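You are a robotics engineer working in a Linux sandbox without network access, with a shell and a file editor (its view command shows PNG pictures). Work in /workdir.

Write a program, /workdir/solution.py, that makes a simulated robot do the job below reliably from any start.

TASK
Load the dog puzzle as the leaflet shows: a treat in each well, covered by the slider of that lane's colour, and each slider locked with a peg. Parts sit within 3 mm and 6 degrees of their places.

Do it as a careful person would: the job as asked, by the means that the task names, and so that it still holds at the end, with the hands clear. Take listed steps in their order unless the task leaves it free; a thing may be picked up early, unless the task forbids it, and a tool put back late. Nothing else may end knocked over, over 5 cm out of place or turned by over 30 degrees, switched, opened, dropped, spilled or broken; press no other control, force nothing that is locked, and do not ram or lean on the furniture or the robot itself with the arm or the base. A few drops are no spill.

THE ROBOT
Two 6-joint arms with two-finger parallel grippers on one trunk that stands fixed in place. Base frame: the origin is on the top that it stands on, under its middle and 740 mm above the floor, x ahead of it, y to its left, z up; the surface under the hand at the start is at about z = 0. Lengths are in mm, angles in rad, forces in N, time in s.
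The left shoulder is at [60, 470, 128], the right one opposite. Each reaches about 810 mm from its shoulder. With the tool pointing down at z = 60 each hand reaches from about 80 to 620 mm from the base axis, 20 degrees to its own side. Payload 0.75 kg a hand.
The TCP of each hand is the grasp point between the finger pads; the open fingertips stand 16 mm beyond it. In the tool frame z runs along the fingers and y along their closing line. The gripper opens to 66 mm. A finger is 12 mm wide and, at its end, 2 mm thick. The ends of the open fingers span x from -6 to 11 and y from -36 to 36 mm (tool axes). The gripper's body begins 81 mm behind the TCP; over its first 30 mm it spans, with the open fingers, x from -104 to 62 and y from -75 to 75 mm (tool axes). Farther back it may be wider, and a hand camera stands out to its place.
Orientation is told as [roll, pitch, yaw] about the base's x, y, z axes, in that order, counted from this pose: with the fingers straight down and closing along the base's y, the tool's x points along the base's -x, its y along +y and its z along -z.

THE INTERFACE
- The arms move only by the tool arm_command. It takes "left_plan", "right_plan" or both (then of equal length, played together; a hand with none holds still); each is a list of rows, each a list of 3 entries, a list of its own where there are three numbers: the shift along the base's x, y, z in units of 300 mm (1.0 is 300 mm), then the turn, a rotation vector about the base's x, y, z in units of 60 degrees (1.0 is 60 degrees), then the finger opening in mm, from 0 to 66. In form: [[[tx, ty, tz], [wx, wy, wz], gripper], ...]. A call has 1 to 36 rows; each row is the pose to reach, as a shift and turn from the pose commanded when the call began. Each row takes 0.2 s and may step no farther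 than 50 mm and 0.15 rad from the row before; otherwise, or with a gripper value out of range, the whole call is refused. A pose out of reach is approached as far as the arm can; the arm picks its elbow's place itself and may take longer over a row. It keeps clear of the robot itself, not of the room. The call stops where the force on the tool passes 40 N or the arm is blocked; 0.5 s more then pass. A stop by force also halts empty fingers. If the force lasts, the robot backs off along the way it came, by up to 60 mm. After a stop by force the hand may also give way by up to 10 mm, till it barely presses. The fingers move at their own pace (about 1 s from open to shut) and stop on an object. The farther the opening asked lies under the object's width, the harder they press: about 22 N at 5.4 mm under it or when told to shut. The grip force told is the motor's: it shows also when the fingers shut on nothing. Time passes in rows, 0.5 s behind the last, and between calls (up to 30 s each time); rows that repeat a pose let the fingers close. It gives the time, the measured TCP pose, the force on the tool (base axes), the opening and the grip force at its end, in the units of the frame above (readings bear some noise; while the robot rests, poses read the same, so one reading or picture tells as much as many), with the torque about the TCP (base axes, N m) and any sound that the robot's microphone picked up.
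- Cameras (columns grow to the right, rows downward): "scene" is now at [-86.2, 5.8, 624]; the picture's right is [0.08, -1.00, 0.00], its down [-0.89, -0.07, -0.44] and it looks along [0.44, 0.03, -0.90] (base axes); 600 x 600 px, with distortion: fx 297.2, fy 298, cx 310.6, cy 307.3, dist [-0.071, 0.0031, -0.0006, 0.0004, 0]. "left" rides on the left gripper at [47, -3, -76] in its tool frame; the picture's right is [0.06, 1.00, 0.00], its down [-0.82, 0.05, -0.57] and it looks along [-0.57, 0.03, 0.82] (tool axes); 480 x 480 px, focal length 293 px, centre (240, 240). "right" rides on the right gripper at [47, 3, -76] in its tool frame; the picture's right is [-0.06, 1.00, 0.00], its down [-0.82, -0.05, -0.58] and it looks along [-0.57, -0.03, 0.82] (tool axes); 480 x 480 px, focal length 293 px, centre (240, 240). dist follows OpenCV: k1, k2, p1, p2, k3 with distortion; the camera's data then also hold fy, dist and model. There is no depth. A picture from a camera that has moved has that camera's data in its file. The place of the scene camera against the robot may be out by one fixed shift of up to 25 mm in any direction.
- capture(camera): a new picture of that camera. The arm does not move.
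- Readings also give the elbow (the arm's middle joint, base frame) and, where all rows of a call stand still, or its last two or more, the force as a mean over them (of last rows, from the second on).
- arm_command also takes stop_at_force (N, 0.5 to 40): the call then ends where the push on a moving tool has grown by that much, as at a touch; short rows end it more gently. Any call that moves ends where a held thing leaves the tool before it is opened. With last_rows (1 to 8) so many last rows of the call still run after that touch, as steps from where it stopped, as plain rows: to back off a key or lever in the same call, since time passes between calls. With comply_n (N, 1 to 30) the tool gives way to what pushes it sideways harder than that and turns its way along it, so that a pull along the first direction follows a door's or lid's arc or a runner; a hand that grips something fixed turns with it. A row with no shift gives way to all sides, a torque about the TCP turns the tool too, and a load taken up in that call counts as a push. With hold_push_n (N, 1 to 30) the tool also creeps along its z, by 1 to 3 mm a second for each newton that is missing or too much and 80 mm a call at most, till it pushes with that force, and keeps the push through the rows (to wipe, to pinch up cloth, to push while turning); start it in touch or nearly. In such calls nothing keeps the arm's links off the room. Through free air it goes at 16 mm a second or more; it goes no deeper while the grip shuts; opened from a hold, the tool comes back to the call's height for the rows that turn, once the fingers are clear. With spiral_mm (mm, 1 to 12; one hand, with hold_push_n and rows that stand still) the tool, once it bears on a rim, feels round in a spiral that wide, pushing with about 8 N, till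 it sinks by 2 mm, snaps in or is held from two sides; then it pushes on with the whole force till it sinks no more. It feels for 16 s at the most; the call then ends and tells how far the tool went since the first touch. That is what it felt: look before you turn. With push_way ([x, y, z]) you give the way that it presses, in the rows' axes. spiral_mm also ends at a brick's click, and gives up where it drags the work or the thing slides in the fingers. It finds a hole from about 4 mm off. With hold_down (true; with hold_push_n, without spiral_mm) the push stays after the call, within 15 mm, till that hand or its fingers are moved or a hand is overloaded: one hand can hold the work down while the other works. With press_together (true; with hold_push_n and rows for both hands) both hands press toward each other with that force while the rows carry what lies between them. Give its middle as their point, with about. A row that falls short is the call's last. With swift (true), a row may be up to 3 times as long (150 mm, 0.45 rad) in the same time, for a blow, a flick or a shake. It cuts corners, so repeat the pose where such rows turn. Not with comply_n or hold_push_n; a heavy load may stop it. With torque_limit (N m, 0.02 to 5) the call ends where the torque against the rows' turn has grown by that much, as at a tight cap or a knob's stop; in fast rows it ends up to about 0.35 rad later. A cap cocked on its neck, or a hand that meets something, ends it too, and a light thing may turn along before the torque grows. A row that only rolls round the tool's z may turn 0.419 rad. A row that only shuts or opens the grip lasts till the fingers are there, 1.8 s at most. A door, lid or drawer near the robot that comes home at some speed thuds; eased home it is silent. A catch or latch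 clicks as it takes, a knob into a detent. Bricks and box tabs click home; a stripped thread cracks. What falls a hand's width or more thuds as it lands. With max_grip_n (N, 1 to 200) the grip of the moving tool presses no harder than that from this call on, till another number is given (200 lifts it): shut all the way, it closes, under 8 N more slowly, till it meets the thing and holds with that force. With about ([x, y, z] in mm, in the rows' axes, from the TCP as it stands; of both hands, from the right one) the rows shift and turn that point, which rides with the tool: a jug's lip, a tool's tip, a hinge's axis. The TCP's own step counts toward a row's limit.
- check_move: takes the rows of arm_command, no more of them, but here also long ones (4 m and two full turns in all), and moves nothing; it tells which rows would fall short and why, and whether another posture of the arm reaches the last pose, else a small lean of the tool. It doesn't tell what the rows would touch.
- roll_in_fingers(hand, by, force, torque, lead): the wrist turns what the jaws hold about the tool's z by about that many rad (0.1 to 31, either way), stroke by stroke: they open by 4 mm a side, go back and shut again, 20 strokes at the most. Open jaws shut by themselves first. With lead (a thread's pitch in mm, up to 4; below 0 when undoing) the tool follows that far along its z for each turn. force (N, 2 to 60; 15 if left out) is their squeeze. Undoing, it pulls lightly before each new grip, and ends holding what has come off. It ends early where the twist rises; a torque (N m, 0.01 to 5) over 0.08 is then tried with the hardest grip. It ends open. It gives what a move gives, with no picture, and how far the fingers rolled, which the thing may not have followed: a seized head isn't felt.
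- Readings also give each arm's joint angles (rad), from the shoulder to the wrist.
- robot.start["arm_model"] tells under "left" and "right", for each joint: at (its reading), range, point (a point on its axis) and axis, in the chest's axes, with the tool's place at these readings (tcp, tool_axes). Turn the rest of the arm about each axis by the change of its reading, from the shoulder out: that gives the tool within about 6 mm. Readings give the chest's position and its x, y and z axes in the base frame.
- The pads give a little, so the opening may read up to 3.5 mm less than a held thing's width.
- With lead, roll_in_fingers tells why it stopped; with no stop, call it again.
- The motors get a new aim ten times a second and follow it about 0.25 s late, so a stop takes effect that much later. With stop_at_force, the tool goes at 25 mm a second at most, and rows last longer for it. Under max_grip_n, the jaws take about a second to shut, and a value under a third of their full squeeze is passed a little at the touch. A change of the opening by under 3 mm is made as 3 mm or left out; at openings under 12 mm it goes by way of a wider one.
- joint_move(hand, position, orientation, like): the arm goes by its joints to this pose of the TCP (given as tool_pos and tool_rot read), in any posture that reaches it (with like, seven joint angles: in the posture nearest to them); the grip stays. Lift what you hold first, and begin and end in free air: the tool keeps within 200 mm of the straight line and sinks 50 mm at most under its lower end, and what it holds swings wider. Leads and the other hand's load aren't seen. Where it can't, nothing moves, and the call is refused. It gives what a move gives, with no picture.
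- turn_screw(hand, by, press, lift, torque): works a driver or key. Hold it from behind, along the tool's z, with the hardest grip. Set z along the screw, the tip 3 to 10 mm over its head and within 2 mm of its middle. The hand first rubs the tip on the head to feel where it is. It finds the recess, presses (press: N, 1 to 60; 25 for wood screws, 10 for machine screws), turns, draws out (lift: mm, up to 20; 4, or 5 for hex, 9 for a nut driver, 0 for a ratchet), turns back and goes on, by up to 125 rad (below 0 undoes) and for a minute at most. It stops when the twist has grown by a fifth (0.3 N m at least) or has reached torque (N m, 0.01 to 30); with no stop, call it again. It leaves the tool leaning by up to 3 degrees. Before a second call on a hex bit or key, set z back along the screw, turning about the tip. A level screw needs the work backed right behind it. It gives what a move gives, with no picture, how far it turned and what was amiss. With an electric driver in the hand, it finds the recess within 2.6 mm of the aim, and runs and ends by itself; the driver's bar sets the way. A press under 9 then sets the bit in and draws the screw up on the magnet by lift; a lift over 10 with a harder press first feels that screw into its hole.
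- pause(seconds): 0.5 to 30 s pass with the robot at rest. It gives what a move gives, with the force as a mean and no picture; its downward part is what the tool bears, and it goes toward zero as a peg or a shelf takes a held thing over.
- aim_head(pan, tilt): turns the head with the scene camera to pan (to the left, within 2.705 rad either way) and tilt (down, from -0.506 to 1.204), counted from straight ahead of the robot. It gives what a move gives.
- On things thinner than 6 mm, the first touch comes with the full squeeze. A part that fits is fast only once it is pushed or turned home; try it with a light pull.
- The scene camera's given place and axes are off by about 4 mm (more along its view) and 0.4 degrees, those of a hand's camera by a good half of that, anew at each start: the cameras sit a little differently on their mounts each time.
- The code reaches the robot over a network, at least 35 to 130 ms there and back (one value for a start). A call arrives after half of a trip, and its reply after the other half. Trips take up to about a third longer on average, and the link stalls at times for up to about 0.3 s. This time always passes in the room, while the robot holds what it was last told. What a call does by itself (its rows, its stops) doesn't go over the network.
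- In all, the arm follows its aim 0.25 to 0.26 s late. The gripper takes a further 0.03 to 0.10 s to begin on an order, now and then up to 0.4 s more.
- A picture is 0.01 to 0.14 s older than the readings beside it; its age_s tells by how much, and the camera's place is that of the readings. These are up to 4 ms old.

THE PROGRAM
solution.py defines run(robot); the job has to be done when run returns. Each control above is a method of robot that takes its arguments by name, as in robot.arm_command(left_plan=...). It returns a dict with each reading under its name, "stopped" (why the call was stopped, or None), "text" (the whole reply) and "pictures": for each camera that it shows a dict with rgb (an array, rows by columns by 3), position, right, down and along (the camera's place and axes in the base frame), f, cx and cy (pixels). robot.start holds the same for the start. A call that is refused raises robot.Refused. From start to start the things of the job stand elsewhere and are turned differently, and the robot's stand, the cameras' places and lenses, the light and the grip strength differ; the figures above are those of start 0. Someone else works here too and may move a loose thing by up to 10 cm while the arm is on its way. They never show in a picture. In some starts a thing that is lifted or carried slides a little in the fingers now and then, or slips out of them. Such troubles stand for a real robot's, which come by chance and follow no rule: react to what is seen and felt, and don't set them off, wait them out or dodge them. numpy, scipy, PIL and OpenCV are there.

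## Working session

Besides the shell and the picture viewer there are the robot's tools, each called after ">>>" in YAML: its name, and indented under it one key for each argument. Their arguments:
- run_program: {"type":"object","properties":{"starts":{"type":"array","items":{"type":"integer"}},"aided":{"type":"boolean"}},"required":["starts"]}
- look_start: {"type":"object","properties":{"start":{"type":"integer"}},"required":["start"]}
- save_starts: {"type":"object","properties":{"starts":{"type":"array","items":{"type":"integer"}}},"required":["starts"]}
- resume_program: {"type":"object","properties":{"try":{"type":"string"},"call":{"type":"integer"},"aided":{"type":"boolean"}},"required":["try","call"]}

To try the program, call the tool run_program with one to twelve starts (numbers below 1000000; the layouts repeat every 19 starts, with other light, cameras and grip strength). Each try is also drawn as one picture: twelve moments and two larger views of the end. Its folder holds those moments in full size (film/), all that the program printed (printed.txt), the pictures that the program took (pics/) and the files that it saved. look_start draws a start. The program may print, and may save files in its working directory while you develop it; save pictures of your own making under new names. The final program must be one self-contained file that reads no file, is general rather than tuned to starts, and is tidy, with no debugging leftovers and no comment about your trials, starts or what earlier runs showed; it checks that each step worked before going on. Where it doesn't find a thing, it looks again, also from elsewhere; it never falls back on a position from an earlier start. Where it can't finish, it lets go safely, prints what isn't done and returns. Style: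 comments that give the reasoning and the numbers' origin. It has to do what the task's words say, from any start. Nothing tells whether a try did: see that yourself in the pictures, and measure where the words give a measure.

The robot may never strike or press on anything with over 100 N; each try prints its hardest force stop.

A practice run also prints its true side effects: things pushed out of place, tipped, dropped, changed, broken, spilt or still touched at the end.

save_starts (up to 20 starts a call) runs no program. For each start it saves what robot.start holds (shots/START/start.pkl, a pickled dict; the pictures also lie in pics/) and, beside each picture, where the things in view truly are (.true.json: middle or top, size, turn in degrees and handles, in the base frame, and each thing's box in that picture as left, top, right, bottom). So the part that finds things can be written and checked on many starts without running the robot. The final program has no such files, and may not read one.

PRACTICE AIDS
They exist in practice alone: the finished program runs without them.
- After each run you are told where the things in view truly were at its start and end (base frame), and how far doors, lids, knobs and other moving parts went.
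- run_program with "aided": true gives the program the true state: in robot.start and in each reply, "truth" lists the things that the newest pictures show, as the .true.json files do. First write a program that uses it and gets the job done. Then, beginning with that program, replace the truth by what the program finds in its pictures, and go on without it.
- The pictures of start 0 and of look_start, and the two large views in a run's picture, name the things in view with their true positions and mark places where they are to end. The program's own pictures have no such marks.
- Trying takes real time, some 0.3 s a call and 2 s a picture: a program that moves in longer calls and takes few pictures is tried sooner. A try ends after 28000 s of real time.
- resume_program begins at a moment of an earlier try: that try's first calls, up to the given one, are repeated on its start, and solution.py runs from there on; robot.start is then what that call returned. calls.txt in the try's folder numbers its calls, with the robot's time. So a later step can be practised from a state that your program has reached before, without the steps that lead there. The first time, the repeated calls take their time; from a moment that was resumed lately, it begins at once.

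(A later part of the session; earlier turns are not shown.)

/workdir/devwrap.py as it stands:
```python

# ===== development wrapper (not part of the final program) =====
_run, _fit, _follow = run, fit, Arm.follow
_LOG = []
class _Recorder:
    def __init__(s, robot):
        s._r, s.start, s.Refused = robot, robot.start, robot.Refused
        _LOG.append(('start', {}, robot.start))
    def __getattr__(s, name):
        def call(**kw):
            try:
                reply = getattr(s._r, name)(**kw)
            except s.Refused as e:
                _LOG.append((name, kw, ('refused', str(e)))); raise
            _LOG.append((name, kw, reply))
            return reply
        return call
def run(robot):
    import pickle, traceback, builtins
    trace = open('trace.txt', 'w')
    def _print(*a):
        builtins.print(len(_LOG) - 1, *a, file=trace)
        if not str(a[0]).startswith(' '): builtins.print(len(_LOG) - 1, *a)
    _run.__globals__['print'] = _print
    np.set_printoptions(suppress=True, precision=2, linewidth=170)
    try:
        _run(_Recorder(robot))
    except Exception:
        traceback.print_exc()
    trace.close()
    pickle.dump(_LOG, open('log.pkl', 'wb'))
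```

View /workdir/v/m.png

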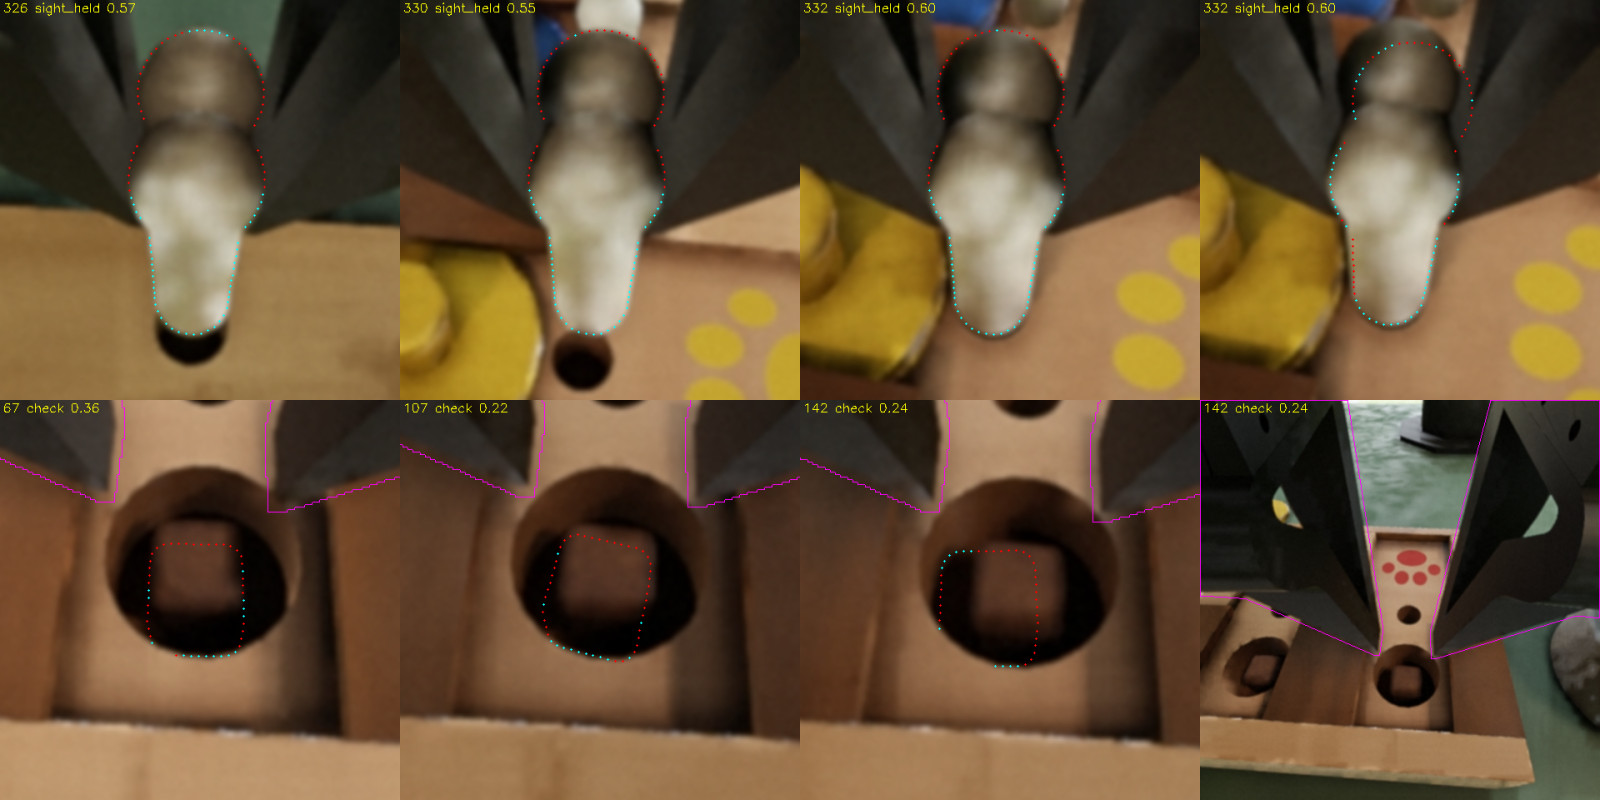

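```bash
cd /workdir && ls && wc -l src/*.py && cat build.sh && cat src/a_geometry.py src/b_vision.py
```

```text
__pycache__
an1.pkl
an1.py
an2.py
an3.py
an4.py
an5.py
an6.py
ba.pkl
ba1.py
ba2.py
ba3.py
build.sh
devlib.py
devwrap.py
mont.py
pics
plot.py
reach.py
replay.py
runs
shots
solution.py
src
start0
t1.py
t2.py
t3.py
t4.py
t5.py
t6.py
t7.py
t8.py
t9.py
tr.py
v
vdev.py
  127 src/a_geometry.py
  333 src/b_vision.py
  131 src/c_find.py
  160 src/d_arm.py
   54 src/e_calibration.py
  107 src/f_plan.py
  285 src/g_job.py
 1197 total
#!/bin/sh
cd /workdir
cat src/*.py > solution.py
[ "$1" = final ] || cat devwrap.py >> solution.py
python3 -c "import ast;ast.parse(open('solution.py').read())" && wc -l solution.py
"""Load the dog puzzle as its leaflet shows: treats, then sliders, then pegs.

The parts fit with about 1 mm of play, while the arms' readings are off by
millimetres and degrees.  So everything is measured with the hand cameras, by
fitting the outline of a known shape to the picture.  The board doubles as the
calibration target for the joints' zero errors.

Lengths are in mm, angles in rad.  A pose is a 4 x 4 matrix, in the base frame
unless its name or comment says otherwise.
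"""
import collections
import copy
import itertools

import cv2
import numpy as np
from scipy.optimize import least_squares
from scipy.spatial.transform import Rotation

# --------------------------------------------------------------------------
# The things, as measured in close pictures
# --------------------------------------------------------------------------
# Board frame: origin under its middle, x across the lanes from red to blue,
# y along the lanes from the paw prints to the wells.
BOARD_X, BOARD_Y = 125.0, 80.0              # half sizes
LANES = {"red": -78.0, "yellow": 0.0, "blue": 78.0}
FLOOR_Z, RAIL_Z, LIP_Z = 34.3, 41.5, 48.0   # lane floor, rails between lanes, lips
LANE_HALF, LIP_GAP = 29.1, 20.9             # half widths of a lane and between its lips
FRONT_Y, LIP_Y, BACK_Y = -72.0, 10.1, 66.1  # lane's near end, start of the lips, far end
WELL_Y, WELL_R, WELL_Z = 37.1, 16.8, 12.0   # WELL_Z is its bottom
HOLE_Y, HOLE_R, HOLE_Z = 0.1, 7.05, 8.0
# A paw print is five ellipses: x, y, half axes.
PAW = [(0, -52.2, 11.0, 9.0), (6.26, -31.2, 4.8, 6.5), (-6.26, -31.2, 4.8, 6.5),
       (16.37, -40.4, 4.4, 5.6), (-16.37, -40.4, 4.4, 5.6)]

# Each part's frame has its origin in the middle of its underside.
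TREAT_SIZE, DISH_Z = 17.0, 4.0              # a cube; it rests this high in the dish
DISC_R, DISC_H, KNOB_R, SLIDER_H = 27.9, 6.0, 9.0, 33.0
SHAFT_R, BALL_R, BALL_X, BALL_Z = 6.95, 7.95, 6.0, 64.0    # the peg: a shaft under two balls
BLOCK_X, BLOCK_Y, BLOCK_H = 95.0, 25.0, 22.0             # the pegs' stand: half sizes, height
BLOCK_SLOTS, BLOCK_PEG_Z = (-65.0, 0.0, 65.0), 5.0
# The leaflet leans back from its foot, where its origin is: depth, half width, height.
LEAFLET_X, LEAFLET_Y, LEAFLET_H = 135.0, 210.0, 265.0

FINGERTIP = 16.0                            # beyond the TCP
TOOL_DOWN = np.diag([-1.0, 1.0, -1.0])      # the tool's axes at zero roll, pitch and yaw
UP = np.array([0.0, 0.0, 1.0])
deg = np.radians


# --------------------------------------------------------------------------
# Poses
# --------------------------------------------------------------------------
def rot_y(a):
    c, s = np.cos(a), np.sin(a)
    return np.array([[c, 0, s], [0, 1, 0], [-s, 0, c]])


def rot_z(a):
    c, s = np.cos(a), np.sin(a)
    return np.array([[c, -s, 0], [s, c, 0], [0, 0, 1]])


def rot(vector):
    return Rotation.from_rotvec(vector).as_matrix()


def rot_vector(matrix):
    return Rotation.from_matrix(matrix).as_rotvec()


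def frame(place=(0, 0, 0), axes=np.eye(3)):
    pose = np.eye(4)
    pose[:3, :3], pose[:3, 3] = axes, place
    return pose


def upright(x, y, z, yaw=0.0):
    return frame((x, y, z), rot_z(yaw))


def inverse(pose):
    return frame(-pose[:3, :3].T @ pose[:3, 3], pose[:3, :3].T)


def at(pose, points):
    """Points given in the pose's frame, in the frame that the pose is given in."""
    return np.asarray(points, float) @ pose[:3, :3].T + pose[:3, 3]


def raised(pose, height):
    return frame((0, 0, height)) @ pose


def yaw_of(pose):
    return np.arctan2(pose[1, 0], pose[0, 0])


def tilt_of(pose):
    return np.arccos(np.clip(pose[2, 2], -1, 1))


def gap(pose, other):
    """Level distance between the origins of two poses."""
    return np.linalg.norm((pose - other)[:2, 3])


def wrap(angle, period=2 * np.pi):
    return (angle + period / 2) % period - period / 2


def unit(vectors):
    return vectors / np.maximum(np.linalg.norm(vectors, axis=-1, keepdims=True), 1e-12)


def between(first, second, share):
    turn = rot_vector(second[:3, :3] @ first[:3, :3].T)
    return frame(first[:3, 3] + share * (second - first)[:3, 3], rot(share * turn) @ first[:3, :3])


def steps_between(first, second, length, angle):
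    """How many steps of at most this length and angle lead from one pose to the other."""
    turn = np.linalg.norm(rot_vector(second[:3, :3] @ first[:3, :3].T))
    shift = np.linalg.norm((second - first)[:3, 3])
    return max(1, int(np.ceil(max(shift / length, turn / angle))))


# --------------------------------------------------------------------------
# Pictures
# --------------------------------------------------------------------------
# Colours are compared as logarithms, so that shadows and exposure drop out.
# These weights on log (R, G, B) fall when a line leaves the named surface.
CONTRAST = {name: np.array(weights, float) for name, weights in {
    "red": (0.8, -0.5, -0.3), "yellow": (0.4, 0.4, -0.8), "blue": (-0.6, -0.1, 0.7),
    "wood": (1.6, -1.2, -0.4), "dark": (-0.33, -0.33, -0.33), "light": (0.4, 0.4, 0.4),
    "bone": (0.0, 0.0, 0.9), "liver": (0.7, -1.0, -0.15), "finger": (-0.1, -0.8, -0.1)}.items()}
TABLE_CHROMA = np.array([-0.17, -0.22])     # log R/G and log B/G of the green top


def sample(image, pixels):
    """Bilinear values of an image at an (n, m, 2) array of pixels."""
    pixels = pixels.astype(np.float32)
    return cv2.remap(image, pixels[..., 0], pixels[..., 1], cv2.INTER_LINEAR,
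                     borderMode=cv2.BORDER_REPLICATE)


def hull_of(pixels):
    return cv2.convexHull(np.clip(pixels, -5000, 5000).astype(np.float32), returnPoints=False)[:, 0]


def camera_pose(picture):
    axes = np.column_stack([picture["right"], picture["down"], picture["along"]])
    return frame(picture["position"], Rotation.from_matrix(axes).as_matrix())


class View:
    """A picture with the pose of its camera and a mask of what blocks the sight."""

    def __init__(self, picture, pose):
        self.rgb = cv2.GaussianBlur(np.asarray(picture["rgb"], np.float32), (0, 0), 0.7)
        self.log = np.log(self.rgb + 10)    # the 10 keeps the grain of black pixels small
        self.pose = pose
        self.focal = np.array([picture["f"], picture.get("fy", picture["f"])])
        self.centre = np.array([picture["cx"], picture["cy"]]) - 0.5
        self.dist = np.asarray(picture.get("dist", np.zeros(5)), float)
        self.blocked = np.zeros(self.rgb.shape[:2], np.uint8)

    def unblocked(self):
        view = copy.copy(self)
        view.blocked = np.zeros_like(self.blocked)
        return view

    def project(self, points):
        local = (np.asarray(points, float) - self.pose[:3, 3]) @ self.pose[:3, :3]
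        xy = np.clip(local[..., :2] / np.maximum(local[..., 2:], 1.0), -2, 2)
        x, y = xy[..., 0], xy[..., 1]
        k1, k2, p1, p2, k3 = self.dist
        rr = x * x + y * y
        radial = 1 + rr * (k1 + rr * (k2 + rr * k3))
        bent = np.stack([x * radial + 2 * p1 * x * y + p2 * (rr + 2 * x * x),
                         y * radial + p1 * (rr + 2 * y * y) + 2 * p2 * x * y], -1)
        return bent * self.focal + self.centre

    def covered(self, bodies, pose, margin):
        """Mask of the pixels that these convex bodies cover, and a margin round them."""
        mask = np.zeros_like(self.blocked)
        for body in bodies:
            pixels = self.project(at(pose, body))
            cv2.fillConvexPoly(mask, np.rint(pixels[hull_of(pixels)]).astype(np.int32), 1)
        return cv2.dilate(mask, np.ones((2 * margin + 1,) * 2, np.uint8))

    def shows(self, pixels, mask=None):
        mask = self.blocked if mask is None else mask | self.blocked
        size = np.array(mask.shape[::-1])
        index = np.clip(np.rint(pixels).astype(int), 0, size - 1)
        inside = np.all((pixels > 3) & (pixels < size - 4), axis=-1)
        return inside & (mask[index[..., 1], index[..., 0]] == 0)


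# --------------------------------------------------------------------------
# Shapes.  outline(view, pose) gives points on the visible edges (base frame),
# the edges' outward normals in the picture and the contrast to be expected.
# --------------------------------------------------------------------------
def ring(radius, z):
    angles = np.arange(48) * 2 * np.pi / 48
    return np.column_stack([radius * np.cos(angles), radius * np.sin(angles), np.full(48, z)])


def ball(middle, radius):
    return np.vstack([ring(radius * np.cos(a), radius * np.sin(a))
                      for a in np.linspace(-1.5, 1.5, 17)]) + middle


def rod(radius, low, high, bevel):
    return np.vstack([ring(radius - bevel, low), ring(radius, low + bevel),
                      ring(radius, high - bevel), ring(radius - bevel, high)])


class Solid:
    """A part of one colour, made of convex bodies (clouds of surface points)."""

    def __init__(self, colour, bodies):
        self.colour, self.bodies = colour, bodies

    def outline(self, view, pose):
        clouds = [at(pose, body) for body in self.bodies]
        images = [view.project(cloud) for cloud in clouds]
        hulls = [hull_of(image) for image in images]
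        points, normals = [], []
        for k, (cloud, image, hull) in enumerate(zip(clouds, images, hulls)):
            loop = np.r_[hull, hull[0]]
            sides = np.diff(image[loop], axis=0)
            way = np.r_[0, np.cumsum(np.linalg.norm(sides, axis=1))]
            marks = np.linspace(0, way[-1], int(np.clip(way[-1] / 3, 16, 140)), endpoint=False)
            side = np.searchsorted(way, marks, side="right") - 1
            here = np.column_stack([np.interp(marks, way, cloud[loop, i]) for i in range(3)])
            pixels = view.project(here)
            normal = unit(sides[side][:, ::-1] * [1, -1])
            normal *= np.sign(np.sum(normal * (pixels - image.mean(0)), axis=1))[:, None]
            free = np.ones(len(here), bool)
            for j in set(range(len(hulls))) - {k}:
                polygon = images[j][hulls[j]].astype(np.float32)
                free &= [cv2.pointPolygonTest(polygon, tuple(p), True) < -1.5 for p in pixels]
            points.append(here[free])
            normals.append(normal[free])
        points = np.vstack(points)
        return points, np.vstack(normals), np.tile(CONTRAST[self.colour], (len(points), 1))


class Edges:
    """A shape given by sample points on its sharp edges."""

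    def __init__(self):
        self.rows = []

    def line(self, start, end, outward, contrast, count, drop=0.0):
        """Where the face under the edge is in sight, its foot, `drop` lower, is the edge seen."""
        start, end = np.array(start, float), np.array(end, float)
        for share in np.linspace(0.12, 0.88, count):
            self.rows.append(np.r_[start + share * (end - start), unit(end - start), outward,
                                   CONTRAST[contrast], drop])

    def ellipse(self, x, y, z, a, b, contrast, count):
        for angle in np.arange(count) * 2 * np.pi / count:
            c, s = np.cos(angle), np.sin(angle)
            self.rows.append(np.r_[x + a * c, y + b * s, z, unit(np.array([-a * s, b * c, 0])),
                                   c, s, 0, CONTRAST[contrast], 0])

    def in_sight(self, points, eye):
        return np.ones(len(points), bool)

    def outline(self, view, pose):
        points, tangents, outward, contrast, drop = np.split(np.array(self.rows), [3, 6, 9, 12], axis=1)
        eye = at(inverse(pose), view.pose[:3, 3])
        facing = np.sum((eye - points) * outward, axis=1, keepdims=True) > 0
        points = points - facing * drop * UP
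        pixels = view.project(at(pose, points))
        along = view.project(at(pose, points + 0.1 * tangents)) - pixels
        away = view.project(at(pose, points + 0.1 * outward)) - pixels
        normals = unit(along[:, ::-1] * [1, -1])
        normals *= np.sign(np.sum(normals * away, axis=1))[:, None]
        seen = self.in_sight(points, eye)
        return at(pose, points[seen]), normals[seen], contrast[seen]


class Board(Edges):
    def __init__(self):
        super().__init__()
        lip = LIP_Z - RAIL_Z
        for colour, x in LANES.items():
            for dx, y, a, b in PAW:
                self.ellipse(x + dx, y, FLOOR_Z, a, b, colour, 8 if dx else 14)
            self.ellipse(x, HOLE_Y, FLOOR_Z, HOLE_R, HOLE_R, "dark", 16)
            self.ellipse(x, WELL_Y, FLOOR_Z, WELL_R, WELL_R, "dark", 20)
            self.line((x - LANE_HALF, FRONT_Y, RAIL_Z), (x + LANE_HALF, FRONT_Y, RAIL_Z), (0, 1, 0), "light", 7)
            for s in (-1, 1):
                rail, edge = x + s * LANE_HALF, x + s * LIP_GAP
                end = x + s * 39 if s * x <= 0 else s * BOARD_X     # to the lip's middle or the board's end
                self.line((rail, FRONT_Y, RAIL_Z), (rail, LIP_Y - 6, RAIL_Z), (-s, 0, 0), "light", 9)
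                self.line((edge, LIP_Y, LIP_Z), (edge, BACK_Y, LIP_Z), (-s, 0, 0), "dark", 7, lip)
                self.line((edge, LIP_Y, LIP_Z), (end, LIP_Y, LIP_Z), (0, -1, 0), "dark", 5, lip)
                self.line((edge, BACK_Y, LIP_Z), (end, BACK_Y, LIP_Z), (0, 1, 0), "dark", 5)
        for y, z in ((BOARD_Y, LIP_Z), (-BOARD_Y, RAIL_Z)):
            self.line((-BOARD_X - 30, y, z), (BOARD_X + 30, y, z), (0, np.sign(y), 0), "wood", 26, z)
        for s in (-1, 1):
            x = s * BOARD_X
            self.line((x, -BOARD_Y, RAIL_Z), (x, LIP_Y, RAIL_Z), (s, 0, 0), "wood", 10, RAIL_Z)
            self.line((x, LIP_Y, LIP_Z), (x, BOARD_Y, LIP_Z), (s, 0, 0), "wood", 8, LIP_Z)

    @staticmethod
    def height(points):
        """Height of the board's top over these places (board frame); 0 beside it."""
        x, y = points[..., 0], points[..., 1]
        across = np.min([np.abs(x - lane) for lane in LANES.values()], axis=0)
        top = np.where((across > LANE_HALF) | (y < FRONT_Y), RAIL_Z, FLOOR_Z)
        top = np.where(np.hypot(across, y - WELL_Y) < WELL_R, WELL_Z, top)
        top = np.where((y > BACK_Y) | ((y > LIP_Y) & (across > LIP_GAP)), LIP_Z, top)
        return np.where((np.abs(x) < BOARD_X) & (np.abs(y) < BOARD_Y), top, 0.0)

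    def in_sight(self, points, eye):
        rays = (eye - points) / np.maximum(eye[2] - points[:, 2:], 1.0)
        on_the_way = points + np.arange(2.0, LIP_Z - WELL_Z, 2.0)[:, None, None] * rays
        return np.all(on_the_way[..., 2] > self.height(on_the_way) - 0.5, axis=0)


def finger_corners(side, opening):
    """Corners of one finger's outline as its camera sees it, in the tool frame:
    the tip's far and near corner, and points up the far and the near edge."""
    y = opening / 2
    return np.array([(-1.3, y, FINGERTIP), (9.0, y, FINGERTIP),
                     (-18.1, y + 4.6, -30.0), (14.2, y + 11.5, -10.0)]) * [1, side, 1]


class Fingers(Edges):
    def __init__(self, opening):
        super().__init__()
        self.bodies = []
        for side in (-1, 1):
            far, near, up_far, up_near = finger_corners(side, opening)
            self.line(far, up_far, (0, -side, 0), "finger", 20)
            self.line(far, near, (0, -side, 0), "finger", 8)
            self.line(near, up_near, (0.3, 0, 1), "finger", 20)
            # Above its pointed end the finger widens into a carriage that fills that side.
            top, elbow = far + 1.7 * (up_far - far), near + 1.9 * (up_near - near)
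            wide = [0, side * 80.0, 0]
            self.bodies += [np.array([far, near, elbow, top]), np.array([elbow, top, top + wide, elbow + wide])]


def box(half_x, half_y, low, high):
    return np.array(list(itertools.product((-half_x, half_x), (-half_y, half_y), (low, high))))


BOARD = Board()
BOARD_BODY, BLOCK_BODY = box(BOARD_X, BOARD_Y, 0, LIP_Z), box(BLOCK_X, BLOCK_Y, 0, BLOCK_H)
LEAFLET_BODY = np.array([(x, y, z) for x, z in ((0, 0), (LEAFLET_X, 0), (LEAFLET_X, LEAFLET_H))
                         for y in (-LEAFLET_Y, LEAFLET_Y)])
CORNER = 3.3                                # rounding of the treat's edges
TREAT = Solid("liver", [np.vstack([
    ball(np.array(signs) * (TREAT_SIZE / 2 - CORNER) + UP * TREAT_SIZE / 2, CORNER)[::3]
    for signs in itertools.product((-1, 1), repeat=3)])])
SLIDERS = {colour: Solid(colour, [rod(DISC_R, 0, DISC_H, 1.0), rod(KNOB_R - 1, DISC_H, SLIDER_H - 3, 0),
                                  rod(KNOB_R, SLIDER_H - 6, SLIDER_H, 1.0)]) for colour in LANES}
PEG = Solid("bone", [ball((-BALL_X, 0, BALL_Z), BALL_R), ball((BALL_X, 0, BALL_Z), BALL_R),
                     rod(SHAFT_R, 0, BALL_Z, 2.2)])


class Seated:
    """A part of which only so much shows as the board, or the pegs' stand, leaves in sight."""

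    def __init__(self, shape, board, sunk_to=0.0):
        self.shape, self.to_board, self.sunk_to = shape, inverse(board), sunk_to

    def outline(self, view, pose):
        points, normals, contrast = self.shape.outline(view, pose)
        seen = BOARD.in_sight(at(self.to_board, points), at(self.to_board, view.pose[:3, 3]))
        seen &= points[:, 2] > self.sunk_to - 2
        return points[seen], normals[seen], contrast[seen]


# --------------------------------------------------------------------------
# Fitting a shape to a picture
# --------------------------------------------------------------------------
EDGE_STEP, EDGE_FULL = 0.1, 0.35            # falls of log colour: the least that counts, and a clear one
EDGE_SIGMA = 0.8                            # px; wider than the scatter, as neighbours err alike


def best_shift(view, pixels, normals, contrast, reach):
    """The shift in the picture, up to `reach` px, that lays the outline on most edges."""
    pick = np.unique(np.linspace(0, len(pixels) - 1, 240).astype(int))
    pixels, normals, contrast = pixels[pick], normals[pick], contrast[pick]
    steps = np.arange(-(reach // 2), reach // 2 + 1) * 2.0
    shifts = np.array(list(itertools.product(steps, steps)))
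    moved = pixels + shifts[:, None]
    fall = sample(view.log, moved - 2.5 * normals) - sample(view.log, moved + 2.5 * normals)
    score = np.clip(np.sum(fall * contrast, axis=2), -EDGE_FULL / 2, EDGE_FULL).sum(axis=1)
    return shifts[np.argmax(score)]


def find_edges(view, pixels, normals, contrast, reach):
    """For each outline point: how far along its normal the edge lies, and whether there is one."""
    offsets = np.arange(-reach - 3, reach + 3.1, 0.5)
    line = pixels[:, None] + normals[:, None] * offsets[:, None]
    level = np.sum(sample(view.log, line) * contrast[:, None], axis=2)
    fall = (level[:, :-6] - level[:, 6:])[:, 3:-3]
    nearness = np.exp(-0.5 * (offsets[6:-6] / reach) ** 2)
    index = np.argmax(fall * nearness, axis=1)
    rows = np.arange(len(pixels))
    found = fall[rows, index] > EDGE_STEP
    # The logarithm draws an edge toward its darker side, so its exact place is
    # taken from the plain colours: the middle of their change across it.
    colours = sample(view.rgb, line)[rows[:, None], index[:, None] + np.arange(13)]
    change = np.diff(colours, axis=1)
    slope = np.maximum(np.sum(change * (colours[:, -2] - colours[:, 1])[:, None], axis=2), 0)
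    weight = np.maximum(slope - 0.4 * slope.max(axis=1, keepdims=True), 0) + 1e-9
    fine = weight @ (np.arange(12) * 0.5 - 2.75) / weight.sum(axis=1)
    return offsets[index + 6] + fine, found


def fit(view, shape, guess, sigma, search=0, axes=np.eye(3), mask=None, pivot=(0, 0, 0)):
    """The pose near `guess` at which the shape's outline lies on the picture's edges.

    sigma tells how far the guess may be off: three shifts along and three turns
    about `axes`, the turns about `pivot` (shape's frame).  search is how many px
    the outline may be off.  Gives the pose and the share of the visible outline
    that found its edge, which is 0 where too little is in sight.
    """
    middle, sigma = at(guess, pivot), np.array(sigma, float)

    def moved(twist):
        turn = rot(axes @ twist[3:])
        return frame(middle + axes @ twist[:3] - turn @ middle, turn) @ guess

    twist, share = np.zeros(6), 0.0
    for reach in (6, 5, 4, 3, 2, 2):
        pose = moved(twist)
        points, normals, contrast = shape.outline(view, pose)
        pixels = view.project(points)
        seen = view.shows(pixels, mask)
        if seen.sum() < 12:
            return guess, 0.0
        points, normals, contrast, pixels = points[seen], normals[seen], contrast[seen], pixels[seen]
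        shift = best_shift(view, pixels, normals, contrast, search) if search else np.zeros(2)
        search = 0
        offsets, found = find_edges(view, pixels + shift, normals, contrast, reach)
        offsets += normals @ shift
        local = at(inverse(pose), points)
        slopes = np.column_stack([
            np.sum((view.project(at(moved(twist + step), local)) - pixels) * normals, axis=1) / 1e-3
            for step in np.diag(sigma) * 1e-3])
        step, left = np.zeros(6), offsets - normals @ shift
        for _ in range(5):                  # least squares that lets outliers go (Cauchy weights)
            weight = found / (1 + (left / (reach / 3)) ** 2) / EDGE_SIGMA ** 2
            step = np.linalg.solve((slopes.T * weight) @ slopes + np.eye(6),
                                   (slopes.T * weight) @ offsets - twist / sigma)
            left = offsets - slopes @ step
        twist = twist + step * sigma
        share = np.mean(found & (np.abs(left) < 1.0))
    return moved(twist), share
```

```bash
cd /workdir && cat src/c_find.py src/d_arm.py
```

```text
# --------------------------------------------------------------------------
# Finding things from afar: the picture is laid flat on a level plane, where
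# sizes are in mm, and searched with templates of the things' colours.
# --------------------------------------------------------------------------
CELL = 3.0
MAP_X, MAP_Y = np.meshgrid(np.arange(-90, 700, CELL), np.arange(-660, 661, CELL), indexing="ij")


def ramp(values, low, high):
    return np.clip((values - low) / (high - low), 0, 1)


def flat_map(view, z):
    """How much each cell of the plane at height z looks like each material (0 to 1)."""
    pixels = view.project(np.dstack([MAP_X, MAP_Y, np.full_like(MAP_X, z)]))
    red, green, blue = cv2.split(sample(view.log, pixels))
    seen = view.shows(pixels)
    u, v = red - green, blue - green
    table = seen & (u < -0.03) & (v < -0.03) & (green > 3.8)
    level = 4.7
    if table.sum() > 500:                   # the top's known green takes out the camera's colour cast
        u = u - np.median(u[table]) + TABLE_CHROMA[0]
        v = v - np.median(v[table]) + TABLE_CHROMA[1]
        level = np.median(green[table])
    # Typical (u, v): wood (0.28, -0.4), treat (0.43, -0.4), red (1.2, -0.15),
    # yellow (0.27, -1.4), blue (-0.6, 0.6), white (0.03, -0.1).
    looks = {"red": ramp(u, 0.6, 0.9), "yellow": ramp(-v, 0.7, 1.0) * ramp(u, -0.15, 0) * ramp(-u, -0.7, -0.5),
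             "blue": ramp(v - u, 0.35, 0.7), "warm": ramp(u, 0.08, 0.2),
             "white": ramp(red - level, -0.1, 0.2) * ramp(-np.hypot(u - 0.04, v + 0.1), -0.26, -0.16)}
    looks["top"] = ramp(-u, 0.04, 0.09) * ramp(-v, -0.05, 0.02)
    looks["wood"] = looks["warm"] * ramp(-v, 0.18, 0.28) * (1 - looks["red"]) * (1 - looks["yellow"])
    looks["liver"] = ramp(u, 0.15, 0.32) * ramp(-u, -0.85, -0.65) * ramp(level - green, -0.1, 0.25) * (1 - looks["yellow"])
    return {name: (look * seen).astype(np.float32) for name, look in looks.items()}


def template(size, yaw, region):
    """A filter that averages over region(x, y), for a thing turned by yaw."""
    steps = np.arange(-int(size / CELL), int(size / CELL) + 1) * CELL
    x, y = np.meshgrid(steps, steps, indexing="ij")
    c, s = np.cos(yaw), np.sin(yaw)
    inside = region(c * x + s * y, c * y - s * x).astype(np.float32)
    return inside / inside.sum()


def oblong(half_x, half_y, rim=12.0):
    """Regions for template(): a rectangle, and a rim round it."""
    def beyond(x, y):
        return np.maximum(np.abs(x) - half_x, np.abs(y) - half_y)
    return (lambda x, y: beyond(x, y) < 0), (lambda x, y: np.abs(beyond(x, y) - 4 - rim / 2) < rim / 2)


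def circle(radius, inner, outer):
    return (lambda x, y: np.hypot(x, y) < radius), (lambda x, y: (np.hypot(x, y) > inner) & (np.hypot(x, y) < outer))


def match(look, size, yaw, regions):
    """Mean of a look over the first region less its mean over the second, at every cell."""
    weights = template(size, yaw, regions[0]) - template(size, yaw, regions[1])
    return cv2.filter2D(look, -1, weights, borderType=cv2.BORDER_CONSTANT)


def peaks(scores, yaws, z, least, spacing):
    """Poses at the local maxima of a stack of score maps (one for each yaw), best first."""
    best, found = np.max(scores, axis=0), []
    while best.max() > least and len(found) < 8:
        cell = np.unravel_index(np.argmax(best), best.shape)
        x, y = MAP_X[cell], MAP_Y[cell]
        found.append(upright(x, y, z, yaws[np.argmax([score[cell] for score in scores])]))
        best = np.where(np.hypot(MAP_X - x, MAP_Y - y) < spacing, 0, best)
    return found


def spot_board(view):
    """The board: a wooden oblong, which way round its outline fits better."""
    looks = flat_map(view, FLOOR_Z)
    body = np.maximum(looks["warm"], looks["blue"])
    yaws = deg(np.arange(0, 180, 4))
    scores = [match(body, 185, yaw, oblong(BOARD_X, BOARD_Y)) for yaw in yaws]
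    for guess in peaks(scores, yaws, 0.0, 0.4, 100)[:3]:
        pose, share = max((fit(view, BOARD, guess @ upright(0, 0, 0, half), (10, 10, 15, 0.01, 0.01, 0.06), 8)
                           for half in (0, np.pi)), key=lambda found: found[1])
        if share > 0.5:
            return [pose]
    return []


def spot_sliders(view, colour):
    """A disc of that colour; a paw print has under a third of its area."""
    score = match(flat_map(view, DISC_H)[colour], 50, 0, circle(DISC_R - 3, DISC_R + 7, DISC_R + 17))
    return peaks([score], [0.0], 0.0, 0.5, 60)


def spot_treats(view):
    """Small brown spots that stand free; those with the white dish round them come first."""
    looks = flat_map(view, DISH_Z + TREAT_SIZE / 2)
    spot, around = (template(30, 0, region) for region in circle(8, 19, 27))
    score = cv2.filter2D(looks["liver"], -1, spot) - 3 * cv2.filter2D(looks["liver"], -1, around)
    return peaks([score * (1 + cv2.filter2D(looks["white"], -1, around))], [0.0], DISH_Z, 0.5, 25)


def spot_block(view):
    """The pegs' stand: a narrow wooden oblong; the pegs show as white on it."""
    wood = flat_map(view, 0.7 * BLOCK_H)["wood"]
    yaws = deg(np.arange(0, 180, 4))
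    scores = [match(wood, 125, yaw, oblong(BLOCK_X, BLOCK_Y + 3)) for yaw in yaws]
    return peaks(scores, yaws, 0.0, 0.45, 80)


def spot_leaflet(view):
    """The leaflet's foot: a white strip with the bare top before it and at its ends."""
    white = flat_map(view, 0.0)["white"] * (MAP_X > 150)    # nearer, the pale floor shows past the top's edge
    yaws = deg(np.arange(-30, 31, 3))
    regions = (lambda x, y: (np.abs(x - 12) < 12) & (np.abs(y) < LEAFLET_Y),
               lambda x, y: (np.abs(x + 3) < 27) & (np.abs(y) < LEAFLET_Y + 40) & ((x < -4) | (np.abs(y) > LEAFLET_Y + 10)))
    return peaks([match(white, 260, yaw, regions) for yaw in yaws], yaws, 0.0, 0.35, 400)[:1]


def spot_pegs(view, block):
    """The stand's slots, the whitest first.  The pegs' heads lie across the stand."""
    white = cv2.filter2D(flat_map(view, BALL_Z)["white"], -1, template(12, 0, lambda x, y: np.hypot(x, y) < 10))
    slots = [block @ upright(x, 0, BLOCK_PEG_Z, np.pi / 2) for x in BLOCK_SLOTS]
    return sorted(slots, key=lambda slot: -white[np.hypot(MAP_X - slot[0, 3], MAP_Y - slot[1, 3]) < 12].max())


def bare_places(view, radius):
    """Places (x, y) round which the picture shows nothing but the green top."""
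    disc = template(radius, 0, lambda x, y: np.hypot(x, y) < radius)
    bare = cv2.filter2D(flat_map(view, 0.0)["top"], -1, disc, borderType=cv2.BORDER_CONSTANT) > 0.96
    return np.column_stack([MAP_X[bare], MAP_Y[bare]])


# --------------------------------------------------------------------------
# The arms.  Joints: waist, shoulder, elbow, forearm roll, wrist pitch, tool roll.
# --------------------------------------------------------------------------
UPPER_ARM, FOREARM, HAND = np.array([59.55, 0.0, 300.0]), 300.0, 199.7     # links, from arm_model
REACH = 595.0           # shoulder to wrist; the arm is stretched at 606
ROLL_LIMIT = 2.85       # the tool roll's range is 3.05; its zero may be off by 0.15
# A joint comes to rest short of its command: by its friction against the way it
# came, and by its sag under the arm's weight.  Both were measured by small moves
# to and fro.  The sag is in rad for each mm of level lever to the TCP.
FRICTION = np.array([2.0, 12.5, 7.0, 2.5, 4.0, 2.5]) / 1000
SAG = np.array([0.0, 21.0, 13.0, 6.0, 6.0, 0.0]) / 1000 / 500
OPEN = 66.0
PARK_X, PARK_Z = 280.0, 240.0               # before its shoulder an arm hides nothing on the top


class Setback(Exception):
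    """A step did not work out; the hands are to withdraw before it is tried afresh."""


class Arm:
    """One arm with its camera.  Its methods take and give true poses of the tool."""

    def __init__(self, robot, side):
        self.robot, self.side = robot, side
        start = robot.start
        self.shoulder = np.add(start["chest position"], start["arm_model"][side]["point"][1])
        self.zero_errors = np.zeros(6)      # true joint angles less the read ones
        self.extra_lag = np.zeros(6)        # what FRICTION and SAG leave unexplained; learnt on the way
        self.order = OPEN                   # the opening last asked for
        self.read(start)
        self.told_mount = inverse(self.forward(self.joints)) @ camera_pose(start["pictures"][side])
        self.mount = self.told_mount        # the camera's pose in the tool frame
        # Rows count from the last command, which the robot never tells: it has to be tracked.
        self.command = self.joints + 0.6 * self.sag(self.joints)

    def forward(self, joints):
        upper = rot_z(joints[0]) @ rot_y(joints[1])
        fore = upper @ rot_y(joints[2])
        tool = fore @ rot_z(joints[3]) @ rot_y(joints[4]) @ rot_z(joints[5])
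        return frame(self.shoulder + upper @ UPPER_ARM + FOREARM * fore[:, 2] + HAND * tool[:, 2], tool)

    def wrist(self, pose):
        return pose[:3, 3] - HAND * pose[:3, 2] - self.shoulder

    def backward(self, pose):
        """Joint angles for a pose, with the elbow up."""
        wrist = self.wrist(pose)
        span, upper, knee = np.linalg.norm(wrist), np.linalg.norm(UPPER_ARM), np.arctan2(*UPPER_ARM[::2])
        bend = np.arccos(np.clip((span ** 2 - upper ** 2 - FOREARM ** 2) / (2 * upper * FOREARM), -1, 1))
        waist = np.arctan2(wrist[1], wrist[0])
        slope = np.arccos(wrist[2] / span) - np.arctan2(FOREARM * np.sin(bend), upper + FOREARM * np.cos(bend))
        rest = (rot_z(waist) @ rot_y(slope + bend)).T @ pose[:3, :3]
        return np.array([waist, slope - knee, bend + knee, np.arctan2(rest[1, 2], rest[0, 2]),
                         np.arccos(rest[2, 2]), np.arctan2(rest[2, 1], -rest[2, 0])])

    def sag(self, joints):
        heights = np.array([self.forward(joints + step)[2, 3] for step in np.eye(6) * 1e-4])
        return SAG * (heights - self.forward(joints)[2, 3]) / 1e-4

    def reaches(self, pose):
        return 190 < np.linalg.norm(self.wrist(pose)) <= REACH and abs(self.backward(pose)[5]) < ROLL_LIMIT

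    def leant_into_reach(self, pose, pivot=None):
        """The pose, tipped about the TCP or the pivot just so far that the arm is long enough."""
        pivot = pose[:3, 3] if pivot is None else pivot
        tip = rot(deg(1) * unit(np.cross(self.wrist(pose), UP)))
        for _ in range(50):
            if np.linalg.norm(self.wrist(pose)) <= REACH:
                break
            pose = frame(pivot - tip @ pivot, tip) @ pose
        return pose

    def hanging(self, place, roll=0.0):
        """Fingers down at this place; at no roll the camera is on the shoulder's side."""
        x, y, _ = np.subtract(place, self.shoulder)
        return frame(place, rot_z(np.arctan2(y, x) + roll) @ TOOL_DOWN)

    @property
    def pose(self):
        return self.forward(self.joints + self.zero_errors)

    def read(self, reply):
        axes = Rotation.from_euler("xyz", reply[self.side + "_tool_rot"]).as_matrix() @ TOOL_DOWN
        self.joints = self.backward(frame(reply[self.side + "_tool_pos"], axes))
        self.opening = reply[self.side + "_grip_width"]

    def look(self):
        picture = self.robot.capture(camera=self.side)["pictures"][self.side]
        self.joints = self.backward(camera_pose(picture) @ inverse(self.told_mount))
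        view = View(picture, self.pose @ self.mount)
        view.blocked = view.covered(Fingers(self.opening).bodies, self.pose, 3)
        return view

    def send(self, commands, **limits):
        """Play commands (joint angles), one row each."""
        origin = self.forward(self.command)
        rows = [[((pose - origin)[:3, 3] / 300).tolist(),
                 (rot_vector(pose[:3, :3] @ origin[:3, :3].T) / deg(60)).tolist(), float(self.order)]
                for pose in map(self.forward, commands)]
        reply = self.robot.arm_command(**{self.side + "_plan": rows}, **limits)
        self.read(reply)
        self.command = commands[-1]
        astray = np.linalg.norm((self.forward(self.command) - self.forward(self.joints))[:3, 3]) > 45
        if reply["stopped"] or astray:      # the robot has then set its command to where the tool is
            self.command = self.joints
            raise Setback(f"the {self.side} arm was stopped: {reply['stopped'] or 'it fell short'}")

    def follow(self, path):
        """Go through these poses, commanding each joint ahead by the lag that it will have."""
        last, commands = self.joints, []
        lag = self.command - self.joints - self.sag(self.joints) - self.extra_lag
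        drag = np.clip(lag / FRICTION, -1, 1)
        for pose in path:
            wanted = self.backward(pose) - self.zero_errors
            drag = np.clip(drag + (wanted - last) / 0.0005, -1, 1)
            commands.append(wanted + self.sag(wanted) + self.extra_lag + FRICTION * drag)
            last = wanted
        # A call of 14 rows turns by under 2 rad, where rotation vectors still differ about as turns do.
        for first in range(0, len(commands), 14):
            self.send(commands[first:first + 14])
        return last - self.joints

    def move(self, goal, step=35.0):
        """Go straight to the goal.  The turn follows the joints, so it never winds past their ends."""
        start = self.pose
        first, last = self.backward(start), self.backward(goal)
        count = max(steps_between(start, goal, step, 0.1), int(np.ceil(np.abs(last - first).max() / 0.1)))
        path = [frame(start[:3, 3] + share * (goal - start)[:3, 3],
                      self.forward(first + share * (last - first))[:3, :3])
                for share in np.arange(1, count) / count]
        return self.follow([self.leant_into_reach(pose) for pose in path] + [goal])

    def settle(self, goal, tolerance, point=(0, 0, 0), step=35.0):
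        """Go to the goal through free air and correct until the point (tool frame) is within tolerance."""
        for _ in range(5):
            missing = self.move(goal, step)
            self.extra_lag = np.clip(self.extra_lag + 0.6 * missing, -0.03, 0.03)
            if np.linalg.norm(at(self.pose, point) - at(goal, point)) < tolerance:
                break

    def travel(self, goal, height):
        """Go to the goal by way of this height of the TCP, over all that stands on the top."""
        start = self.pose
        if start[2, 3] < height - 8:
            self.move(self.leant_into_reach(raised(start, height - start[2, 3])))
        if goal[2, 3] < height - 8:
            self.settle(self.leant_into_reach(raised(goal, height - goal[2, 3])), 6.0)
        self.settle(self.leant_into_reach(goal), 3.0)

    def grip(self, opening, force=200.0):
        self.order = opening
        self.send([self.command] * 3, max_grip_n=force)

    def park(self):
        goal = self.hanging((PARK_X, self.shoulder[1], PARK_Z))
        if gap(self.pose, goal) > 30:
            self.move(self.leant_into_reach(raised(self.pose, max(170 - self.pose[2, 3], 0))))
            self.move(goal)
```

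```bash
cd /workdir && cat src/e_calibration.py src/f_plan.py
```

```text
# --------------------------------------------------------------------------
# Calibration
# --------------------------------------------------------------------------
BOARD_MARKS = np.array([(x, y, FLOOR_Z) for x in LANES.values() for y in (-50.0, 0.0, 50.0)])


def measure_mount(arm, view):
    """The camera sits some mm off its told place; the fingers in its picture show how far.

    Gives the camera's place in the tool frame, and how clear the fingers' outline was.
    """
    pose, share = fit(view.unblocked(), Fingers(arm.opening), arm.pose, (3, 3, 3, 1e-4, 1e-4, 1e-4), 14,
                      arm.pose[:3, :3])
    return at(inverse(pose), view.pose[:3, 3]), share


def sight_board_roughly(view, guess, slack):
    """The board, where the camera may point `slack` rad off its reading."""
    eye, axis = view.pose[:3, 3], view.pose[:3, 2]
    fits = []
    for twist in np.arange(-2, 3) * slack * 0.6:
        turn = rot(twist * axis)
        fits.append(fit(view, BOARD, frame(eye - turn @ eye, turn) @ guess, (15, 15, 15) + (slack,) * 3,
                        int(12 + 330 * slack), pivot=at(inverse(guess), eye)))
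    pose = max(fits, key=lambda found: found[1])[0]
    pose, share = fit(view, BOARD, pose, (10, 10, 10, 0.05, 0.05, 0.05))
    if share < 0.5:
        raise Setback("the board is not where it was")
    return pose


def solve_zero_errors(arms, sightings, board):
    """The joints' zero errors, and the board's pose, on which all sightings of the board agree.

    A sighting is an arm, its read joint angles and the board's pose in its camera's frame.
    """
    # Spread of the unknowns: zero errors as the wrists' 2 to 6 degrees suggest; the
    # board's x, y and yaw as far as the scene camera may be out; it lies on z = 0.
    spread = np.array([0.015, 0.015, 0.015, 0.06, 0.06, 0.06] * len(arms) + [15, 15, 0.5, 0.01])

    def unpack(scaled):
        values = scaled * spread
        return dict(zip(arms, values[:-4].reshape(-1, 6))), upright(*(values[-4:] + (*board[:2, 3], 0, yaw_of(board))))

    def misfit(scaled):
        errors, pose = unpack(scaled)
        return np.concatenate([
            (at(arm.forward(joints + errors[arm]) @ arm.mount @ seen, BOARD_MARKS) - at(pose, BOARD_MARKS)).ravel()
            for arm, joints, seen in sightings])

    best = least_squares(lambda scaled: np.r_[misfit(scaled) / 1.5, scaled], np.zeros(len(spread))).x
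    return (*unpack(best), np.sqrt(np.mean(misfit(best) ** 2)))


# --------------------------------------------------------------------------
# The parts, and how to hold them
# --------------------------------------------------------------------------
def turns(angles):
    return [upright(0, 0, 0, deg(angle)) for angle in angles]


class Part:
    """What there is to know about the part that goes into a lane."""

    def __init__(self, lane):
        self.lane, self.x = lane, LANES[lane]
        self.name = f"{self.kind} in the {lane} lane"

    def holds(self):
        """Poses of the tool in the part's frame, each with its cost: a lean gains reach but spoils the view."""
        for sideways, ahead in self.leans:
            yield (frame(self.grip_point, rot(deg([sideways, ahead, 0])) @ TOOL_DOWN) @ frame(-np.array(self.pad)),
                   (np.hypot(1.5 * sideways, ahead) / 8) ** 2)


class Treat(Part):
    """Held by the very fingertips, as the fingers grow too thick for the well farther up."""
    kind, shape = "treat", TREAT
    grip_point, pad, width, gape, force = (0, 0, 13.0), (3.0, 0, 11.0), TREAT_SIZE, 36.0, 4.5
    leans = [(0, ahead) for ahead in (0, -5, 5, -10, 10)]
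    pick_turns, put_turns = turns((0, 90, 180, 270)), turns((0, 90, 180, 270))
    slack = (4, 4, 0.5, 0.003, 0.003, 0.2)  # how a standing one may differ from the first guess
    slip = (2, 1, 2, 0.05, 0.05, 0.02)      # and a held one from where it was gripped
    clear = FLOOR_Z + 5                     # height of its underside while it is being aimed

    def __init__(self, lane):
        super().__init__(lane)
        self.stations = [upright(self.x, WELL_Y, WELL_Z)]


class Slider(Part):
    """Held by its knob with the fingers before and behind it, so that one can push it along the lane."""
    kind = "slider"
    grip_point, pad, width, gape, force = (0, 0, 26.0), (1.5, 0, 0.0), 2 * KNOB_R, 40.0, 200.0
    leans = [(0, ahead) for ahead in (0, -6, 6, -12, 12, -18, 18)]
    pick_turns = turns(range(0, 360, 15))
    put_turns = turns(half + skew for half in (0, 180) for skew in (0, -15, 15, -30, 30))
    slack = (4, 4, 0.5, 0.003, 0.003, 1e-4)
    slip = (2, 2, 2, 0.03, 0.03, 1e-4)
    clear = RAIL_Z + 5

    def __init__(self, lane):
        super().__init__(lane)
        self.shape = SLIDERS[lane]
        # It goes in midway between the lane's near end and the lips, and is home at the far end.
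        self.stations = [upright(self.x, y, FLOOR_Z) for y in ((FRONT_Y + LIP_Y) / 2 + 4, BACK_Y - DISC_R)]


class Peg(Part):
    """Held across both balls of its head, which fixes its turn."""
    kind, shape = "peg", PEG
    grip_point, pad, width, gape, force = (0, 0, BALL_Z), (1.5, 0, 4.0), 2 * BALL_R, 34.0, 200.0
    leans = list(itertools.product((0, -4, 4, -8, 8), (0, -5, 5, -10, 10, -15, 15)))
    pick_turns, put_turns = turns((0, 180)), turns((0, 180))
    slack = (4, 4, 0.5, 0.02, 0.02, 0.1)
    slip = (2, 1, 1.5, 0.02, 0.05, 0.02)
    clear = FLOOR_Z + 4

    def __init__(self, lane):
        super().__init__(lane)
        self.stations = [upright(self.x, HOLE_Y, HOLE_Z)]


HOVER = 36.0            # over a grip: the fingertips are then clear of the part, and a peg is out of its hole
POLE_R = 45.0           # the head's pole stands at the base frame's origin
GRIPPER_BODY = box(83, 75, -111, -81) - (21, 0, 0)


def pose_cost(arm, pose, leaflet):
    """How awkward it is to work at this pose of the tool; inf where the arm cannot."""
    if not (arm.reaches(pose) and arm.reaches(raised(pose, HOVER))):
        return np.inf
    corners = at(pose, GRIPPER_BODY)
    room = np.hypot(*corners[:, :2].T).min() - POLE_R
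    if leaflet is not None:
        x, y, z = at(inverse(leaflet), corners).T
        room = min(room, np.maximum(z * LEAFLET_X / LEAFLET_H - x, np.abs(y) - LEAFLET_Y).min())
    return (arm.backward(pose)[5] / 2) ** 2 + (max(35 - room, 0) / 10) ** 2


def best_turn(arm, hold, poses, options, leaflet):
    """The cost and the best of the part's turns, for bringing it to all of these poses."""
    costs = [max(pose_cost(arm, pose @ turn @ hold, leaflet) for pose in poses) for turn in options]
    return min(costs), options[int(np.argmin(costs))]


Plan = collections.namedtuple("Plan", "cost arm hold pick_turn put_turn")


def plan_carry(arms, part, source, targets, put_turns, leaflet):
    """The cheapest way to take the part from the source to the targets without a new grip."""
    best = Plan(np.inf, None, None, None, None)
    for arm, (hold, cost) in itertools.product(arms, part.holds()):
        if cost < best.cost:
            pick_cost, pick_turn = best_turn(arm, hold, [source], part.pick_turns, leaflet)
            put_cost, put_turn = best_turn(arm, hold, targets, put_turns, leaflet)
            if cost + pick_cost + put_cost < best.cost:
                best = Plan(cost + pick_cost + put_cost, arm, hold, pick_turn, put_turn)
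    return best
```

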